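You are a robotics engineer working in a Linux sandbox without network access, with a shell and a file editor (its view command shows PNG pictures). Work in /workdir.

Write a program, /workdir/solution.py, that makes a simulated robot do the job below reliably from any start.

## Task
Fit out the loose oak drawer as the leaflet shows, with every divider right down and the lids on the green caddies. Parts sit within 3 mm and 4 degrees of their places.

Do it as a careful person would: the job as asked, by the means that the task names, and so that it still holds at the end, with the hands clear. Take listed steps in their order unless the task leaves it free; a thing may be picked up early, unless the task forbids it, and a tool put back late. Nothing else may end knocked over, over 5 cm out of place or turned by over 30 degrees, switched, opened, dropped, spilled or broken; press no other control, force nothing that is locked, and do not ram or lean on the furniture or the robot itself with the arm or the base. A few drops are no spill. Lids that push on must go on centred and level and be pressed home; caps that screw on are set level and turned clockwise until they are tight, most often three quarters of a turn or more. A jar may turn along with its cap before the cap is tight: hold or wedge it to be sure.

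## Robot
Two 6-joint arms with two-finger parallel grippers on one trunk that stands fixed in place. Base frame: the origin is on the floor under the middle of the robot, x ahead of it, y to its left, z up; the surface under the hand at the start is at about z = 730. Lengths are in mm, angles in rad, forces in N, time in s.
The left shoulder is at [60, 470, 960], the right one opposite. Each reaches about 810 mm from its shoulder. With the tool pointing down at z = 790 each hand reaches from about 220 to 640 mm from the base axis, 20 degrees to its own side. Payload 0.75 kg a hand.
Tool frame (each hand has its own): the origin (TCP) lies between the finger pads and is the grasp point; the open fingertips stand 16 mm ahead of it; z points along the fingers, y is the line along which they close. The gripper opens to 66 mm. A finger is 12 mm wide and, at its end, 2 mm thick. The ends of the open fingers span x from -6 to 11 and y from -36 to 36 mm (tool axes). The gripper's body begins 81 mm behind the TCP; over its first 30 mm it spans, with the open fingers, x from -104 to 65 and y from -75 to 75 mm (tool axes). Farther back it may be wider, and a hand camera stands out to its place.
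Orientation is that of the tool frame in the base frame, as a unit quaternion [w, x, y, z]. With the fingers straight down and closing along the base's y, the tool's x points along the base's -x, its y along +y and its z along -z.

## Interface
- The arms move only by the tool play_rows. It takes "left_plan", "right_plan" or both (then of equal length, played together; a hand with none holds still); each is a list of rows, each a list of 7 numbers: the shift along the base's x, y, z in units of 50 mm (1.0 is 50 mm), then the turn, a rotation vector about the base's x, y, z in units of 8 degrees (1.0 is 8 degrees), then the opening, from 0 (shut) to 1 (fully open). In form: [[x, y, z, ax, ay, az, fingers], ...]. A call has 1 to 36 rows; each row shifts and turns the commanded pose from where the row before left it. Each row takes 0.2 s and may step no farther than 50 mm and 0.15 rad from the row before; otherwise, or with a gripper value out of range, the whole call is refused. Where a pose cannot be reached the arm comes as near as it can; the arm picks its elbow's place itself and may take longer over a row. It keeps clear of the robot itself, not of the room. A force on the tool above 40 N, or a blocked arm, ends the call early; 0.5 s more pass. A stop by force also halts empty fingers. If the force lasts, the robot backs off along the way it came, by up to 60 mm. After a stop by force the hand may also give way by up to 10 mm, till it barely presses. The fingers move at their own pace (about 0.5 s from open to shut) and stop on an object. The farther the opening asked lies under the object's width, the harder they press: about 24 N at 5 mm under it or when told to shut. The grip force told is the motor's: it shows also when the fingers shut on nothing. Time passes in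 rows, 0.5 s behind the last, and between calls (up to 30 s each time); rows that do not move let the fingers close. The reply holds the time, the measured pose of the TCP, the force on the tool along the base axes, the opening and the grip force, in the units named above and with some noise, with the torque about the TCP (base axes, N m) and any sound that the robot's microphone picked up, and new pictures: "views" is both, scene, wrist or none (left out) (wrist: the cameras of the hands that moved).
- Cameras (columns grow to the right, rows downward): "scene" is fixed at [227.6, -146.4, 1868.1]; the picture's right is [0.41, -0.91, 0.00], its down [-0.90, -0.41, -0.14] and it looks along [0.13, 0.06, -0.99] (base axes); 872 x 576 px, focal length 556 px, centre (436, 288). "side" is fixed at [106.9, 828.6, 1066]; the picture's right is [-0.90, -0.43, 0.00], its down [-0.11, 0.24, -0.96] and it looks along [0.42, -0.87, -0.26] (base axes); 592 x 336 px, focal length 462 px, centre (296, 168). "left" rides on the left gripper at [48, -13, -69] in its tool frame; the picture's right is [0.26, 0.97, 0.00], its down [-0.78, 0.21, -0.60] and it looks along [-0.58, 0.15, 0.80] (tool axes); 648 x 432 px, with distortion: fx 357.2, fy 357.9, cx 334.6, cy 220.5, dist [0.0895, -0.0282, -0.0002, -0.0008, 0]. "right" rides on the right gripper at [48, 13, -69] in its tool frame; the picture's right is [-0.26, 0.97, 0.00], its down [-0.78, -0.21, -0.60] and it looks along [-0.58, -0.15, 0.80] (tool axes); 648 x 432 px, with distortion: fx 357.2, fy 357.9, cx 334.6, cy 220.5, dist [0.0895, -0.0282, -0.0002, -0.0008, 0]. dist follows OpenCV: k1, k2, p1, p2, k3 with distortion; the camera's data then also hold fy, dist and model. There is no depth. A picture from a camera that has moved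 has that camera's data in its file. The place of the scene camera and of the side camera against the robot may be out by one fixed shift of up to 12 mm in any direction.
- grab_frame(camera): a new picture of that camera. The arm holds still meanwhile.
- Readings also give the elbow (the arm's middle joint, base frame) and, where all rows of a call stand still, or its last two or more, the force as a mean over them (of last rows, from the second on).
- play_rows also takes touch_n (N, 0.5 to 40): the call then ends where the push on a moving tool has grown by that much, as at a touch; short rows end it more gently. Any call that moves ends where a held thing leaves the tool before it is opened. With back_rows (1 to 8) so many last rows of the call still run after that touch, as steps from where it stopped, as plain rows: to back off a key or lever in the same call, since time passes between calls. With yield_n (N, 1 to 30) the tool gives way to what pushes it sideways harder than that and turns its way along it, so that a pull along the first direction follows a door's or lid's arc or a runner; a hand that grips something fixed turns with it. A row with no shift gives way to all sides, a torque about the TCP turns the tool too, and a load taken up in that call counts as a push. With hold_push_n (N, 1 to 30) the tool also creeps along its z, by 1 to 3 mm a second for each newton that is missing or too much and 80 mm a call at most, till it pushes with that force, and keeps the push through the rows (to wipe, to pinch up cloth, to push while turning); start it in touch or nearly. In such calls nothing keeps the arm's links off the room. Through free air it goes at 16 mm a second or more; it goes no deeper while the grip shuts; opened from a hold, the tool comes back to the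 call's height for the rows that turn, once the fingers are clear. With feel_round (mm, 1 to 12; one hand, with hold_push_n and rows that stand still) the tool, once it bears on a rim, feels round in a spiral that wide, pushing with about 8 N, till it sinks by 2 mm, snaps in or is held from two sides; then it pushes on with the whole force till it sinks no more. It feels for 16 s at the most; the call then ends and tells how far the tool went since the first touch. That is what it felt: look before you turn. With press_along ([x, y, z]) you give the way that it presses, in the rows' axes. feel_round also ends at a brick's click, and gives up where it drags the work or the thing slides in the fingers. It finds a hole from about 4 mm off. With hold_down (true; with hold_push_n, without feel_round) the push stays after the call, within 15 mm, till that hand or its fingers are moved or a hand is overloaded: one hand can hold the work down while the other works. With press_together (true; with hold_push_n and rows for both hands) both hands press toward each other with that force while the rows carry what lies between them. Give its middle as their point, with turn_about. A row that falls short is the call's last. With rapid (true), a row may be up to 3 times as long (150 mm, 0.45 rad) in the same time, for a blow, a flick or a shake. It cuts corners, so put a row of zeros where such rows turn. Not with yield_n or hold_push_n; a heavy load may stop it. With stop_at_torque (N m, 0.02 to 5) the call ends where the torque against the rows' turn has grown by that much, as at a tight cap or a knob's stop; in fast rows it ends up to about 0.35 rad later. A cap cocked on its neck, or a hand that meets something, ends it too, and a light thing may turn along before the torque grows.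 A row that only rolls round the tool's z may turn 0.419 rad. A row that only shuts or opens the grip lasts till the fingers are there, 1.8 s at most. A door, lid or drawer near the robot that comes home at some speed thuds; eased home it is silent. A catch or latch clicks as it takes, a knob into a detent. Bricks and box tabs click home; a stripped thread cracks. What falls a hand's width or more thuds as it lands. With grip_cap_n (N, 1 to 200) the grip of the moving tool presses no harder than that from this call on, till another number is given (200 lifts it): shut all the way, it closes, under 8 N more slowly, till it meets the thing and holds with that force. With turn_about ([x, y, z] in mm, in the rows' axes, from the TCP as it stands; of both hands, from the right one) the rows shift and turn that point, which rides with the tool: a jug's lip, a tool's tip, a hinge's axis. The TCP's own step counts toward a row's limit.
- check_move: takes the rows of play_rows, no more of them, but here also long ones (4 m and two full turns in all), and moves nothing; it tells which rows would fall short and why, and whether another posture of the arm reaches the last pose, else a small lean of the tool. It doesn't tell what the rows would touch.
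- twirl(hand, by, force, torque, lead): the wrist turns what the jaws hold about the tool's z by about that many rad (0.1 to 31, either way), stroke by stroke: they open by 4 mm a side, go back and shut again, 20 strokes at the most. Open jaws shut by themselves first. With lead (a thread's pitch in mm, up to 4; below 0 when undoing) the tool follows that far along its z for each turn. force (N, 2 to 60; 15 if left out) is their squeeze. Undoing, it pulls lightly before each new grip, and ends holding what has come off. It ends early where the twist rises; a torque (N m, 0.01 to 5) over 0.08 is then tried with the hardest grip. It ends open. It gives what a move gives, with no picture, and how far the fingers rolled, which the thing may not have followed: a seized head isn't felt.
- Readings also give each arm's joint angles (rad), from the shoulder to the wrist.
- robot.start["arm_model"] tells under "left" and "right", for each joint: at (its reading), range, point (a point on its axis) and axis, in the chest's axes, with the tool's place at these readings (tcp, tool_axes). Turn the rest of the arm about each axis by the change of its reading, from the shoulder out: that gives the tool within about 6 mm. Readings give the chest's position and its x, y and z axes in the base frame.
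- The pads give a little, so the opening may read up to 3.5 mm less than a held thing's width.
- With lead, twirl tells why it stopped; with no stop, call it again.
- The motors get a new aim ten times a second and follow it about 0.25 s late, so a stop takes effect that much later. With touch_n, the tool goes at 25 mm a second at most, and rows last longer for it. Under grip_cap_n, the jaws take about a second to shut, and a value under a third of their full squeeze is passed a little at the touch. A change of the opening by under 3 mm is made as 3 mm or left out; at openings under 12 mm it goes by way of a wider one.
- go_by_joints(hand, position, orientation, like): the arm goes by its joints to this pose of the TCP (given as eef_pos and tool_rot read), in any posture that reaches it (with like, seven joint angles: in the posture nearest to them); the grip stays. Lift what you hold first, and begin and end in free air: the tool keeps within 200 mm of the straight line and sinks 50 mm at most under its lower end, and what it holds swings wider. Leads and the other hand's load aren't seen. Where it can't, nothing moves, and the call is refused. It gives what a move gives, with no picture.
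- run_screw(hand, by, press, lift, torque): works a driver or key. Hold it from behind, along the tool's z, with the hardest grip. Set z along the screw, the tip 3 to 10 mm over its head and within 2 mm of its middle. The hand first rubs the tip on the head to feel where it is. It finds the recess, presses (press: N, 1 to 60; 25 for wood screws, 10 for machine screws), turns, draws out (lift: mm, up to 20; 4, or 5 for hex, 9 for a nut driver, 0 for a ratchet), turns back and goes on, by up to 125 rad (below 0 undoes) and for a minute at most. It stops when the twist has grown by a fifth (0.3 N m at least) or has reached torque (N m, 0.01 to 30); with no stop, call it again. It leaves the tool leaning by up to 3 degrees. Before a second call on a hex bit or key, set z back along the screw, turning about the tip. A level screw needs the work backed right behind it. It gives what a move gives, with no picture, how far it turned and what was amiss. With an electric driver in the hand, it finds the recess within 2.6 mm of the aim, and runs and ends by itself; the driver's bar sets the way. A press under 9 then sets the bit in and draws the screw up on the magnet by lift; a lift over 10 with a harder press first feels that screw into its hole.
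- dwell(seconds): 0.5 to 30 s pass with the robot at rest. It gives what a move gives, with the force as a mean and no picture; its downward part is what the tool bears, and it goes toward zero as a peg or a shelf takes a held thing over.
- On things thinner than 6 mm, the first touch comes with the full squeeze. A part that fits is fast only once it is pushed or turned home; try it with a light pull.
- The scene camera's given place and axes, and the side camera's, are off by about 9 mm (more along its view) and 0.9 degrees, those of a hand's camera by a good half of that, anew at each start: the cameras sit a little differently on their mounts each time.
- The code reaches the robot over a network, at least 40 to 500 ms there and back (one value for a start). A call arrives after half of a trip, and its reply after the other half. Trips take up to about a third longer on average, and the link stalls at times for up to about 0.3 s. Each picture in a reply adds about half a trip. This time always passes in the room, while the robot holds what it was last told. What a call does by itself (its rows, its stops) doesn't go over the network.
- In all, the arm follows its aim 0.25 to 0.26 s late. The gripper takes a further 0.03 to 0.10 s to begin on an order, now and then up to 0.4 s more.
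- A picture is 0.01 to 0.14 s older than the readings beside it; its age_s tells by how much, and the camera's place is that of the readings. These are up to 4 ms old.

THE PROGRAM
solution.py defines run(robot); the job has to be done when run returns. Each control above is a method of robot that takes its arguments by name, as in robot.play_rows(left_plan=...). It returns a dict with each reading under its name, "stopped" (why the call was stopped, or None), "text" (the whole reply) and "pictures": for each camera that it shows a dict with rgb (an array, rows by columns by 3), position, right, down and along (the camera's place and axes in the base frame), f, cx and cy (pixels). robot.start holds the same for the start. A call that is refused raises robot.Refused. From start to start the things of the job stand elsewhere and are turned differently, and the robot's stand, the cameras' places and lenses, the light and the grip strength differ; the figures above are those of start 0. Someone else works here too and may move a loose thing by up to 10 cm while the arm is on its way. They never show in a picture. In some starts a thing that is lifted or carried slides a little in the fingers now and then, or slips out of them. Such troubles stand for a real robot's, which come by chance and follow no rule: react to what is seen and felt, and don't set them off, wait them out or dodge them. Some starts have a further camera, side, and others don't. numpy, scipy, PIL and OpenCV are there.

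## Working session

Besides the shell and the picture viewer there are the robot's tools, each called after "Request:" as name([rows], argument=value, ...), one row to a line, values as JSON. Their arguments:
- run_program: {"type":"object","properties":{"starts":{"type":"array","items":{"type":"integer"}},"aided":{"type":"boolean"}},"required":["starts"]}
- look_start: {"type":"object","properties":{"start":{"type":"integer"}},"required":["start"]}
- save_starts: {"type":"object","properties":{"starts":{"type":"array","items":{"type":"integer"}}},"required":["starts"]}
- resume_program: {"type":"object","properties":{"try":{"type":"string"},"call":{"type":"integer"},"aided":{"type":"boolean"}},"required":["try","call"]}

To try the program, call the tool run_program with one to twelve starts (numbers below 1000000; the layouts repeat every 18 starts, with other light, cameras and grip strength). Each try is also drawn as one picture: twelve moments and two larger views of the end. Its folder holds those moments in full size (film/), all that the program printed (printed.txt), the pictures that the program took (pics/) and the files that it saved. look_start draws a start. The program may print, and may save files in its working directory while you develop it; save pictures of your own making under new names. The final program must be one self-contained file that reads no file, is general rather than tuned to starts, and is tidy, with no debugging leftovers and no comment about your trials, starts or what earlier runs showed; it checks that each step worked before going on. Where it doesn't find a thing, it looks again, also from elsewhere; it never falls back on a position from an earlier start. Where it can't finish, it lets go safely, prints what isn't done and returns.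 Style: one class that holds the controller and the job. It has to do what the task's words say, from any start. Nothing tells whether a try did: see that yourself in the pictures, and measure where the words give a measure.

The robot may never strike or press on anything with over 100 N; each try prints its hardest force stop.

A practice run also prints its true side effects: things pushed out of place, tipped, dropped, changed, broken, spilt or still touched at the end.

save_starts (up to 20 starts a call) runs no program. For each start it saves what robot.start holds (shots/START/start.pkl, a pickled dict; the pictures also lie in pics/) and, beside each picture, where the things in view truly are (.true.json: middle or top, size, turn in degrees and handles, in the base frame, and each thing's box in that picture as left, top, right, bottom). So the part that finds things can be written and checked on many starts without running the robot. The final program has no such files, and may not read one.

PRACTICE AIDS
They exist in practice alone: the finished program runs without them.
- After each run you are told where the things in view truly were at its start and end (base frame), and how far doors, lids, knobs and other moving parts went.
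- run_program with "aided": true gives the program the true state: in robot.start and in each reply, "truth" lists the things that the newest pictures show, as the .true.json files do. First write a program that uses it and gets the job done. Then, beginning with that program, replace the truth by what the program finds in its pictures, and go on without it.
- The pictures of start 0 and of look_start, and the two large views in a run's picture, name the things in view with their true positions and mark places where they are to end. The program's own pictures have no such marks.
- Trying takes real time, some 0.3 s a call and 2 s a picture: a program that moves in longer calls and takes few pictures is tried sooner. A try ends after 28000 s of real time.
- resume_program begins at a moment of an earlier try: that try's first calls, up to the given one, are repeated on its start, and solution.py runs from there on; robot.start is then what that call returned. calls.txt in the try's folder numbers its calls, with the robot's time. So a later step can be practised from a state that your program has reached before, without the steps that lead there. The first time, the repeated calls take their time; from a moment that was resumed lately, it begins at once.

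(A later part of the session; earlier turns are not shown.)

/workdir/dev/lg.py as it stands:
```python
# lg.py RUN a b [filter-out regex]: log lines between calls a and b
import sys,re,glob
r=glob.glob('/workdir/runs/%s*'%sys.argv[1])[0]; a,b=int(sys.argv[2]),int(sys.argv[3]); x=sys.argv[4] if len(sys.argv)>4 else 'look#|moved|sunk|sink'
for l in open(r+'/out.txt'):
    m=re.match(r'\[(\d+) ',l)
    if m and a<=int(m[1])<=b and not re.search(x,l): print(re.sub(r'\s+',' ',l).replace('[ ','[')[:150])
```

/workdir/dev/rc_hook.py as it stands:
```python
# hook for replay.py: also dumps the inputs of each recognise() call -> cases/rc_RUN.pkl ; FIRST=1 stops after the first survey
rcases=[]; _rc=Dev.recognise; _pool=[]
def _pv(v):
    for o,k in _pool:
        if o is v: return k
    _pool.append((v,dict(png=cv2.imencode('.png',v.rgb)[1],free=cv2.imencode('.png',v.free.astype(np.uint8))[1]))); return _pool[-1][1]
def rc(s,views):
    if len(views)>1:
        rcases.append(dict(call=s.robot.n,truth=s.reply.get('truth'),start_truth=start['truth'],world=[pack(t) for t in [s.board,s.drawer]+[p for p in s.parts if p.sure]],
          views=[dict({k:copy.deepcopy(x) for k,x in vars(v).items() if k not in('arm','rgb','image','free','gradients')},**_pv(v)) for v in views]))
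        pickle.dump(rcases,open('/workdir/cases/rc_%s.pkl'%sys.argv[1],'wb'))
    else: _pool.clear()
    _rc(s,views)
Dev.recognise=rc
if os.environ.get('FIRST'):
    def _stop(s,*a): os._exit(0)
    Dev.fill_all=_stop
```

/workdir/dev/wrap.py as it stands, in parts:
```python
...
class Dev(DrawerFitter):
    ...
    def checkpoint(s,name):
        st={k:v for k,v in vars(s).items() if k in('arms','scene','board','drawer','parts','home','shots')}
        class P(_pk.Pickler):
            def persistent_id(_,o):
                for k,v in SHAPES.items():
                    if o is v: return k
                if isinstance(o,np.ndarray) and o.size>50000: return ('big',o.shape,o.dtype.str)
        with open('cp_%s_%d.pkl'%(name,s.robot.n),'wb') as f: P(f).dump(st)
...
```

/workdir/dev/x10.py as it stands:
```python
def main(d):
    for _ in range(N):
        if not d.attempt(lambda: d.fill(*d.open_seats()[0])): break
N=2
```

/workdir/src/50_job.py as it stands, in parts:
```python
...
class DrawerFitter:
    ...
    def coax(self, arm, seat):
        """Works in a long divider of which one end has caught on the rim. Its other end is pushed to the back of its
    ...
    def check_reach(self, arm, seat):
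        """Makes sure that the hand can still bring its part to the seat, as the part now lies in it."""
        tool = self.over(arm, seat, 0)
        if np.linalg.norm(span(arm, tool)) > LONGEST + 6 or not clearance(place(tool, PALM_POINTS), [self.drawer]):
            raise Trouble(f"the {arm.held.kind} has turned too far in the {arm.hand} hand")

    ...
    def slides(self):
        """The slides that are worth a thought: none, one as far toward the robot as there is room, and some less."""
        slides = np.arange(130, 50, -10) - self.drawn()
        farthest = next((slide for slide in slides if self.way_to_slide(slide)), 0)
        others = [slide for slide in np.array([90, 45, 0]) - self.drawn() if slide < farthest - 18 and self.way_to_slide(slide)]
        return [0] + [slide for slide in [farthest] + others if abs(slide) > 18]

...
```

Request:
resume_program(try="026_start29", call=85, aided=true)

```text
start 29: the program ran to its end; ended at 479 s after 87 calls; force stops 0; side effects: none; picture: runs/027_start29/film.png
truly, at the start (base frame, mm): lane divider middle [467.0, 275.0, 759.0], turned 0.0 degrees; one-slot divider middle [467.0, 165.0, 759.0], turned 0.0 degrees; lane divider middle [467.0, 220.0, 759.0], turned 0.0 degrees; long walnut divider middle [467.0, 330.0, 759.0], turned 0.0 degrees; short walnut divider middle [580.0, -315.0, 759.0], turned 0.0 degrees; short walnut divider middle [625.0, -468.0, 755.0], turned 55.0 degrees; painted caddy middle [373.0, -326.0, 768.0], turned 172.0 degrees; walnut caddy middle [302.0, -459.0, 768.0], turned -103.0 degrees; walnut caddy middle [527.0, -373.0, 768.0], turned 175.0 degrees; painted caddy middle [455.0, -407.0, 768.0], turned -93.0 degrees; caddy lid middle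 [412.0, -549.0, 754.0], turned -87.0 degrees; caddy lid middle [533.0, -501.0, 754.0], turned -49.0 degrees; loose oak drawer middle [470.0, -75.0, 789.0], turned 180.0 degrees; drawer kit board middle [475.0, -90.0, 741.0], turned -90.0 degrees; electric cross screwdriver middle [729.0, -317.0, 889.0], turned -90.0 degrees
truly, at the end (base frame, mm): lane divider middle [404.0, -98.0, 765.0], turned -90.0 degrees; one-slot divider middle [469.0, -98.0, 765.0], turned -90.0 degrees; lane divider middle [535.0, -97.0, 765.0], turned -90.0 degrees; long walnut divider middle [467.0, 330.0, 759.0], turned 0.0 degrees; short walnut divider middle [580.0, -315.0, 759.0], turned 0.0 degrees; short walnut divider middle [625.0, -468.0, 755.0], turned 55.0 degrees; painted caddy middle [373.0, -326.0, 768.0], turned 172.0 degrees; walnut caddy middle [302.0, -459.0, 768.0], turned -103.0 degrees; walnut caddy middle [527.0, -373.0, 768.0], turned 175.0 degrees; painted caddy middle [455.0, -407.0, 768.0], turned -93.0 degrees; caddy lid middle [412.0, -549.0, 754.0], turned -87.0 degrees; caddy lid middle [533.0, -501.0, 754.0], turned -49.0 degrees; loose oak drawer middle [469.0, -74.0, 789.0], turned 180.0 degrees; drawer kit board middle [475.0, -90.0, 741.0], turned -90.0 degrees; drawer leaflet middle [801.0, 39.0, 863.0], turned -95.0 degrees; way bar (green end pushed in: it drives in; red: o middle [724.0, -317.0, 838.0], slid to 5.0 (shut -5.0, open 5.0)
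truly, parts that move: way bar (green end pushed in: it drives in; red: o slides from -5 (shut) to 5 (open) mm: 5 at the start, 5 to 5 on the way, 5 at the end; electric cross screwdriver shaft turns from 0 (shut) to 360 (open) degrees: 0 at the start, 0 to 0 on the way, 0 at the end
```

```bash
cd /workdir
python3 dev/lg.py 027_start29 85 260 'look#|moved|sunk' | cut -c1-135; ls cases/rc_*; cat /tmp/a.log /tmp/b.log
```

```text
[85 t276] PLAN lane divider [65. 0.] cost 3.3 slide 0 (('left', 255), ('right', 233)) [482.8 212.2 759.1] lean 12 cpu 3.0 
[93 t294] pinch miss [0.2 0.9 0.2 0.4 0. 0. ] 7.2 
[108 t336] pinch miss [-0.1 0.4 1.9 0.1 0.4 0. ] 7.2 
[111 t340] PUT lane divider right 
[114 t350] est [1.2 -1.4 79.3 0.1 -0.7 -0.8] TRUE [1. -0.5 79. ] yaw -1.0 tilt 1.0 grip [0.7 0.1 -2.7 -0.1 -0.7 0. ] 
[117 t354] est [-1.9 -0.5 54.4 -0. 0.4 0.4] TRUE [-1. -0.5 54. ] yaw 0.0 tilt 1.0 grip [0.6 -0.2 -2.6 -0.1 -0.6 -0.1] 
[118 t356] sink [49. 35. 2.] from [0.4 0.3 49.6 0.1 0.1 -0. ] 
[120 t361] est [-0. 0.5 36.7 1.2 -0.3 0. ] TRUE [0. 1.5 36. ] yaw 0.0 tilt 1.0 grip [0.9 -0.1 -3.6 -0.4 0.4 -0.1] 
[120 t361] sink [35. 21. 2.] from [-0. 0.5 36.7 1.2 -0.3 0. ] 
[122 t368] est [-1. -0.3 19.5 0.7 0.1 0. ] TRUE [-1. 0.5 19. ] yaw 0.0 tilt 1.0 grip [0.9 -0.1 -3.6 -0.4 0.4 -0.1] 
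[122 t368] sink [19.5 5.5 2. ] from [-1. -0.3 19.5 0.7 0.1 0. ] 
[124 t374] est [-0.7 0.3 5.3 1.2 0.2 -0. ] TRUE [-1. 0.5 5. ] yaw 0.0 tilt 1.0 grip [1.2 -0.2 -3.9 -0.2 1.6 -0.1] 
[124 t374] sink [5.3 -3. 0. ] from [-0.7 0.3 5.3 1.2 0.2 -0. ] 
[126 t377] est [0.1 0.7 -0. 0.1 -0.2 0. ] TRUE [0. 0.5 0. ] yaw 0.0 tilt 0.0 grip [1.2 -0.2 -3.9 -0.2 1.6 -0.1] 
[131 t384] DONE lane divider est [0.1 1. -0. 0. -0. 0. ] TRUE [0. 0.5 0. ] yaw 0.0 tilt 0.0 
[131 t384] PLAN lane divider [-65. 0.] cost 2.7 slide 0 (('left', 255),) [483.8 267.2 759.2] lean 12 cpu 1.0 
[139 t400] pinch miss [0.3 0.1 0.5 0. 0.1 -0.1] 7.6 
[140 t402] PUT lane divider left 
[145 t429] est [5.4 -3.6 71.1 -0.6 -1.2 1.3] TRUE [5. -3.5 71. ] yaw 1.0 tilt 1.0 grip [-1.1 0.1 -1.1 0. 0.2 0.2] 
[148 t433] est [2.6 6.7 47.2 1.5 -1.4 -0.4] TRUE [2. 6.5 47. ] yaw 0.0 tilt 2.0 grip [-1. -0. -0.8 0.3 0.1 0.3] 
[151 t437] sink [49. 35. 2.] from [-0.8 2.6 45.6 0.6 0.1 -0.2] 
[153 t443] est [0.4 0.4 33.1 1.7 -0.4 -0.1] TRUE [-1. 0.5 33. ] yaw 0.0 tilt 2.0 grip [-1.3 0.6 2. 0.5 -1.9 0.9] 
[153 t443] sink [33.1 19.1 2. ] from [0.4 0.4 33.1 1.7 -0.4 -0.1] 
[155 t450] est [0.7 0.3 22.8 -0.4 -0.2 0.1] TRUE [0. 0.5 23. ] yaw 0.0 tilt 1.0 grip [-1.3 0.6 2. 0.5 -1.9 0.9] 
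[155 t450] sink [19.1 5.1 2. ] from [0.7 0.3 22.8 -0.4 -0.2 0.1] 
[157 t456] est [0.9 1.2 7.4 -0.1 -0.1 0.1] TRUE [0. 1.5 8. ] yaw 0.0 tilt 0.0 grip [-1.3 0.6 2. 0.5 -1.9 0.9] 
[157 t456] sink [5.1 -3. 0. ] from [0.9 1.2 7.4 -0.1 -0.1 0.1] 
[159 t459] est [1.1 -0.3 3.8 -1.9 -0.2 0.2] TRUE [0. -0.5 5. ] yaw 0.0 tilt 2.0 grip [-0.5 0.8 0.6 0.1 -0.4 1.1] 
[162 t463] est [0.1 1. 13.1 -0.9 -0.2 -0.1] TRUE [-1. 0.5 13. ] yaw 0.0 tilt 1.0 grip [-0.3 0.9 -0.7 0.2 0.5 1.3] 
[165 t467] sink [12.3 -3. 2.6] from [0.8 -0.3 13.8 -0.1 -0.3 0.1] 
[167 t472] est [1. -0.4 0.6 -0.5 0.3 -0.1] TRUE [1. -0.5 1. ] yaw 0.0 tilt 1.0 grip [-0.3 0.9 -0.7 0.2 0.5 1.3] 
[172 t479] DONE lane divider est [0.1 -0.2 -0.2 -0.2 0.1 -0.2] TRUE [0. -0.5 0. ] yaw 0.0 tilt 0.0 
[172 t479] end, real 276 s, cpu 25 s, MB 201 
cases/rc_024_start23.pkl
cases/rc_024_start24.pkl
cases/rc_024_start25.pkl
cases/rc_025_start22.pkl
cases/rc_025_start27.pkl
cases/rc_025_start28.pkl
cases/rc_025_start33.pkl
cases/rc_026_start26.pkl
cases/rc_026_start29.pkl
cases/rc_026_start30.pkl
cases/rc_026_start32.pkl
Trouble: the right arm was stopped: stopped in row 3 (right hand): the force on the tool passed its limit at 40 N (the readings are from after the stop); the commanded pose is now the measured one.
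Trouble: the right arm was stopped: stopped in row 5 (right hand): the held thing left the tool; the commanded pose is now the measured one.
Trouble: the lid is not where it was.
Trouble: the lid is not where it was.
Trouble: the right arm was stopped: out of reach.
The drawer is fitted out.
148
Trouble: the left arm was stopped: stopped in row 4 (left hand): the force on the tool passed its limit at 40 N (the readings are from after the stop); the commanded pose is now the measured one.
The drawer is fitted out.
164
The drawer is fitted out.
132
```

```bash
cd /workdir && wc -l src/*.py && ls dev cases runs | head -150
```

```text
    82 src/10_geometry.py
   192 src/20_shapes.py
   169 src/25_arm.py
   324 src/30_vision.py
   207 src/32_finding.py
   173 src/35_planning.py
   831 src/50_job.py
  1978 total
cases:
015_start0.pkl
015_start17.pkl
019_start0.pkl
019_start12.pkl
019_start5.pkl
021_start0.pkl
021_start6.pkl
021_start7.pkl
023_start18.pkl
023_start19.pkl
023_start20.pkl
023_start21.pkl
026_start29.pkl
026_start30.pkl
026_start32.pkl
cam_023_start18.pkl
cam_023_start19.pkl
cam_023_start20.pkl
cam_023_start21.pkl
rc_024_start23.pkl
rc_024_start24.pkl
rc_024_start25.pkl
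rc_025_start22.pkl
rc_025_start27.pkl
rc_025_start28.pkl
rc_025_start33.pkl
rc_026_start26.pkl
rc_026_start29.pkl
rc_026_start30.pkl
rc_026_start32.pkl

dev:
base.py
bundle.py
cal1.pkl
cal2.pkl
cal3.pkl
cl.py
dry.py
e1.py
e2.py
e3.py
e4.py
e5.py
e6.py
ed.py
fake.py
h1.py
jt.py
lg.py
lib.py
mk.py
mont.py
rc_hook.py
replay.py
rp.py
sum.py
sv.py
t1.py
t10.py
t11.py
t12.py
t13.py
t14.py
t15.py
t16.py
t17.py
t18.py
t2.py
t20.py
t21.py
t22.py
t23.py
t24.py
t25.py
t26.py
t27.py
t3.py
t30.py
t31.py
t32.py
t33.py
t34.py
t35.py
t36.py
t37.py
t4.py
t40.py
t41.py
t42.py
t43.py
t44.py
t45.py
t46.py
t5.py
t6.py
t7.py
t8.py
t9.py
v.py
vis0.py
wrap.py
x0.py
x1.py
x10.py
x2.py
x3.py
x4.py
x5.py
x6.py
x7.py
x8.py
x9.py

runs:
002_start0
003_start14
003_start2
004_start2
005_start14
006_start14
006_start2
007_start0
008_start0
009_start2
010_start2
011_start2
012_start2
013_start2
014_start2
015_start0
015_start17
016_start17
017_start17
018_start0
019_start0
019_start12
019_start2
019_start5
020_start0
020_start1
021_start0
021_start3
021_start6
021_start7
022_start18
022_start22
022_start31
022_start35
```

```bash
cd /workdir && cat src/32_finding.py
```

```text
# ---------------------------------------------------------------- finding things anywhere

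# How far the tone of each material's top and sides strays, in the units of `tone`.
TONE_SPREAD = np.array([[[0.5, 0.42, 0.8], [0.85, 0.8, 1.4]]] * 5 + [[[1.5, 2.6, 1.8]] * 2, [[2.0, 1.8, 2.6]] * 2])
HUNTING_ORDER = (*OAK_DIVIDERS, "long divider", "lid", "walnut caddy", "green caddy", "short divider")
EDGE_WIDTH = 20.0        # an edge counts as much as a strip of surface this wide


def sweep(view, thing, world, mm, degrees):
    """Slides and turns a big thing over a wide range to where the picture shows its edges."""
    for count, tolerance in ((12, mm / 14), (6, 3.0)):
        steps = np.linspace(-1, 1, 2 * count + 1)
        poses = np.array([pose([x * mm, y * mm, 0]) @ thing.pose @ turn(Z, angle * degrees)
                          for x, y, angle in block(steps, steps, steps[::2])])
        samples = edge_samples(view, thing, world, 25)
        thing.pose = poses[np.concatenate([edge_support(view, thing, samples, some, tolerance)
                                           for some in np.array_split(poses, 8)]).argmax()]
        mm, degrees = mm / 8, degrees / 5


def make_evidence(view, world):
    """A coarser view that tells for each pixel how badly each material, as a top, slope or side, explains it."""
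    shrink = 2 if view.dist.any() else 1
    image = cv2.resize(view.rgb.astype(np.float32), None, fx=1 / shrink, fy=1 / shrink, interpolation=cv2.INTER_AREA)
    coarse = Record(pose=view.pose, focal=view.focal / shrink, centre=(view.centre + 0.5) / shrink - 0.5, dist=view.dist,
                    image=image, gradients={}, free=view.free[::shrink, ::shrink])
    tones, costs = tone(image / view.gain), []
    for top, side, widths in zip(tone(TOP_COLOUR), tone(SIDE_COLOUR), TONE_SPREAD):
        gaps = (tones - np.array([top, side])[:, None, None]) / widths[:, None, None]
        gaps[0, ..., 2] *= np.where(gaps[0, ..., 2] < 0, 0.6, 1)    # shadows fall on tops
        as_top, as_side = np.float32((gaps * gaps).sum(3) / 2 + np.log(widths).sum(1)[:, None, None])
        costs += [as_top, np.minimum(as_top, as_side), as_side]
    least = np.min(costs, axis=0)
    coarse.costs = np.stack([np.minimum(cost - least, 6).astype(np.float16) for cost in costs], 2)
    coarse.costs[..., [3 * OAK, 3 * PLY]] *= image.max(2, keepdims=True) < 249    # glare takes the hue from pale wood
    coarse.rays = sight_lines(coarse, pixel_grid(coarse, 1)).astype(np.float32)
    coarse.depth, coarse.surface = np.full(image.shape[:2], np.inf), np.full(image.shape[:2], 3 * UNKNOWN, np.uint8)
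    explain(coarse, world)
    coarse.free = coarse.free & (coarse.surface < 3 * UNKNOWN)
    return coarse


def surface_kind(material, up):
    return (3 * material + (up < 0.95) + (up < 0.3)).astype(np.uint8)


def explain(evidence, things):
    """Adds things to what is known in a view. Their blurred outlines tell little about other things."""
    depth, material, up = (values.reshape(evidence.depth.shape)
                           for values in cast(things, evidence.pose[:3, 3], evidence.rays))
    evidence.surface = np.where(depth < evidence.depth, surface_kind(material, up), evidence.surface)
    evidence.depth = np.minimum(depth, evidence.depth)
    known = np.take_along_axis(evidence.costs, evidence.surface[..., None], 2)[..., 0]
    evidence.outline = cv2.morphologyEx(evidence.surface, cv2.MORPH_GRADIENT, np.ones((3, 3), np.uint8)) > 0
    evidence.known = np.minimum(known, np.where(evidence.outline, 1, 3))


def surface_samples(shape, random, count=200):
    """Random points on a part, with their normals, their materials, and whether they lie over a hollow."""
    sizes = shape.solids[:, 1] - shape.solids[:, 0]
    areas = (sizes.prod(1, keepdims=True) / sizes).ravel()
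    solid, axis = np.divmod(np.searchsorted(areas.cumsum(), (np.arange(count) + 0.5) * areas.sum() / count), 3)
    share, sides = (np.arange(count)[:, None] // 2 * [0.8192, 0.6710, 0.5497] + random.random(3)) % 1, np.arange(count) % 2
    share[np.arange(count), axis] = sides
    points, normals = shape.solids[solid, 0] + share * sizes[solid], np.eye(3)[axis] * (2 * sides - 1)[:, None]

    def inside(boxes, depth):
        return (np.abs((points - depth * normals)[:, None] - boxes.mean(1)) <= np.ptp(boxes, axis=1) / 2).all(2)

    bare, under = ~inside(shape.solids, -0.1).any(1), inside(shape.boxes, 0.1)
    materials = shape.materials[under.argmax(1)][bare]
    return Record(points=points[bare], normals=normals[bare], hollow=~under.any(1)[bare],
                  materials=np.where(materials == UNKNOWN, shape.materials[0], materials), area=2 * areas.sum() / count)


def outline_samples(shape, count=110):
    """Points on a part's edges, with their directions and the faces of its main box that they lie on."""
    spans = shape.edges[:, 1] - shape.edges[:, 0]
    ends = np.linalg.norm(spans, axis=1).cumsum()
    marks = (np.arange(count) + 0.5) * ends[-1] / count
    which = np.searchsorted(ends, marks)
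    points = shape.edges[which, 1] - unit(spans[which]) * (ends[which] - marks)[:, None]
    faces = np.isclose(points, shape.solids[0, 1]) * 1.0 - np.isclose(points, shape.solids[0, 0])
    return Record(points=points, along=unit(spans[which]), faces=faces, length=ends[-1] / count)


def spots_in(evidence, points):
    """The pixels of points, and whether nothing known hides them."""
    pixels = project(evidence, points)
    distance = np.linalg.norm(points - evidence.pose[:3, 3], axis=-1)
    return pixels, lookup(evidence.free, pixels) & (distance < lookup(evidence.depth, pixels) + 3)


def support_for(evidences, surface, outline, poses, tolerance):
    """For each pose of a part: by how much it would explain the pictures better, and how much of it they show."""
    support, shown = np.zeros((2, len(poses)))
    for evidence in evidences:
        some = np.flatnonzero(lookup(evidence.near, project(evidence, poses[:, :3, 3])))
        axes = poses[some, :3, :3]
        eyes = (evidence.pose[:3, 3] - poses[some, None, :3, 3]) @ axes
        pixels, clear = spots_in(evidence, place(poses[some], surface.points))
        weight = np.maximum((unit(eyes - surface.points) * surface.normals).sum(2), 0) * surface.area * clear
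        kinds = surface_kind(surface.materials, axes[:, 2] @ surface.normals.T * ~surface.hollow)
        column, row = np.moveaxis(np.rint(pixels).astype(int) * clear[..., None], 2, 0)
        support[some] += (weight * np.maximum(evidence.known[row, column] - evidence.costs[row, column, kinds], -3)).sum(1)
        shown[some] += weight.sum(1)

        pixels, clear = spots_in(evidence, place(poses[some], outline.points))
        tangent = unit(project(evidence, place(poses[some], outline.points + outline.along)) - pixels)[..., None]
        slope = lookup(gradients(evidence, tolerance / 2), pixels)
        strength = np.maximum(np.linalg.norm(slope[:, :, 0] * tangent[:, :, 1] - slope[:, :, 1] * tangent[:, :, 0], axis=2)
                              - 1.5 * np.linalg.norm((slope * tangent).sum(2), axis=2), 0)
        clear &= ((eyes - outline.points) * outline.faces > 0).any(2)
        worth = np.minimum(strength / (strength + 18) - 0.25, np.where(lookup(evidence.outline, pixels), 0, 1))
        support[some] += EDGE_WIDTH * outline.length * (clear * worth).sum(1)
    return support, shown


def ground_of(world, board):
    """A function that gives the height of the known things at points, a little inside their outlines."""
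    origin, eye = board.pose[:2, 3] - [260, 660], board.pose[:3, 3] + 1e6 * Z
    spots = block(origin[0] + 2.5 * np.arange(290), origin[1] + 2.5 * np.arange(540), [BOARD_TOP])
    world = [thing for thing in world if thing.shape.materials[0] != UNKNOWN]
    heights = (eye[2] - cast(world, eye, unit(spots - eye))[0] * unit(eye - spots)[:, 2]).reshape(290, 540).T
    heights = cv2.erode(np.maximum(heights, 0).astype(np.float32), np.ones((3, 3), np.uint8))
    return lambda points: lookup(heights, (points[..., :2] - origin) / 2.5)


def hunt(shape, evidences, ground, seats, random):
    """The part, in a seat or resting anywhere, that best explains what nothing known explains; None without a sign."""
    def rest(poses):
        points = place(poses, shape.outline)
        poses[:, 2, 3] += (ground(points) - points[..., 2]).max(1)
        return poses

    surface, outline, sizes = surface_samples(shape, random), outline_samples(shape), np.ptp(shape.solids[0], axis=0) / 2
    levers, clues = np.sqrt(sizes @ sizes - sizes ** 2), []
    for evidence in evidences:
        odd = (evidence.known - evidence.costs[..., 3 * shape.materials[0]] > 1.5) & evidence.free
        evidence.near = cv2.distanceTransform(np.uint8(~odd), cv2.DIST_L1, 3) < 150
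        rays = evidence.rays[odd.ravel()]
        clues.append(np.c_[evidence.pose[:3, 3] + rays * evidence.depth[odd][:, None], rays])
    clues = np.concatenate(clues)
    clues = clues[(np.abs(ground(clues) - clues[:, 2]) < 60) & (clues[:, 5] < -0.2)]
    if len(clues) < 10:
        return None
    count = 6000
    spots, rays = np.split(random.choice(clues, count), 2, axis=1)
    angles = np.c_[random.uniform(0, 360, count), random.choice([0, 90, 180], count, p=[0.6, 0.3, 0.1])]
    tilts = random.normal(size=(count, 3)) * np.minimum(22 / levers, 0.5) * (random.random((count, 1)) < 0.3)
    poses = np.tile(np.eye(4), (count, 1, 1))
    poses[:, :3, :3] = (Rotation.from_euler("ZX", angles, degrees=True) * Rotation.from_rotvec(tilts)).as_matrix()
    on_top = (poses[:, 2, :3] @ surface.normals.T > 0.5) * ~surface.hollow * random.random((count, len(surface.points)))
    arms = (poses[:, :3, :3] @ surface.points[on_top.argmax(1), :, None])[..., 0]
    poses[:, :3, 3] = spots - arms
    heights = rest(poses)[:, 2, 3] + arms[:, 2]
    poses[:, :3, 3] = spots + rays * ((heights - spots[:, 2]) / rays[:, 2])[:, None] - arms
    count = 700
    for tolerance, kept in ((6, 100), (5, 70), (4, 50), (3, 30), (2.5, 20), (2, 10), (1.5, 5), (1.5, 3), (1.5, 1)):
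        support, shown = support_for(evidences, surface, outline, rest(poses), tolerance)
        tilted, overturned = np.abs(poses[:, 2, :3]).max(1) < 0.99999, poses[:, 2, 2] < 0.7
        order = np.argsort(-support * (1 - 0.1 * tilted - 0.15 * overturned * (len(shape.symmetries) == 4)))[:kept]
        poses = np.resize(poses[order], (count, 4, 4))
        steps = random.normal(size=(count, 7)) * np.exp(-4 * random.random((count, 7))) * 8 * tolerance
        steps[:kept] = 0
        tilts = steps[:, 3:6] / levers * (random.random((count, 1)) < 0.3)
        poses[:, :3, 3] += (poses[:, :3, :3] @ (steps[:, :3] * np.sqrt(sizes / sizes.max()))[..., None])[..., 0]
        poses[:, :3, :3] = (Rotation.from_rotvec(np.outer(steps[:, 6] / levers.max(), Z)).as_matrix() @ poses[:, :3, :3]
                            @ Rotation.from_rotvec(tilts).as_matrix())
    poses = np.array([poses[0]] + seats)
    support, shown = support_for(evidences, surface, outline, poses, 1.5)
    found = make_thing(shape, poses[support.argmax()])
    found.support, found.shown = support.max(), shown[support.argmax()]
    return found


def notch_support(views, world, where, notch):
    """By how much the pictures show a gap in a divider here, and not the same wood as on both sides of it."""
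    x, z = notch
    points = np.r_[block([x], (-2, 0, 2), [2 * z]), block([x], (-4, 4), z * np.array([0.5, 0.9, 1.3, 1.7]))]
    normals = np.where(np.abs(points[:, 1:2]) == 4, np.sign(points) * Y, np.sign(z) * Z) @ where[:3, :3].T
    points, support = place(where, np.r_[points, points - 7.3 * X, points + 7.3 * X]), 0.0
    for view in views:
        rays, pixels = points - view.pose[:3, 3], project(view, points)
        distance = np.linalg.norm(rays, axis=1)
        shown = lookup(view.free, pixels) & (cast(world, view.pose[:3, 3], unit(rays))[0] > distance - 1)
        weight = shown.reshape(3, -1).all(0) * np.maximum(-(unit(rays[:len(normals)]) * normals).sum(1) - 0.15, 0)
        middle, *sides = np.log(lookup(view.image, pixels) + 12).reshape(3, -1, 3)
        contrast = np.abs(sides - middle).max(2).min(0)
        support += weight @ ((contrast - 0.07) / (contrast + 0.07)) * min(view.focal[0] / distance[0], 1.5)
    return support


def tell_notches(views, part, world):
    """Gives a divider the kind and the way round whose notches the pictures bear out; returns by what margin."""
    results, others = [], [thing for thing in world if thing is not part]
    for kind, flip in itertools.product(OAK_DIVIDERS if part.kind in OAK_DIVIDERS else [part.kind],
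                                        (np.eye(4), turn(X, 180), turn(Z, 180), turn(Y, 180))):
        if flip[0, 0] > 0 or len(SHAPES[kind].symmetries) == 1:
            support = sum(notch_support(views, others, part.pose @ flip, notch) for notch in NOTCHES[kind])
            results.append((support, kind, part.pose @ flip))
    results.sort(key=lambda result: -result[0])
    support, part.kind, part.pose = results[0]
    part.shape = SHAPES[part.kind]
    return support - results[1][0]
```

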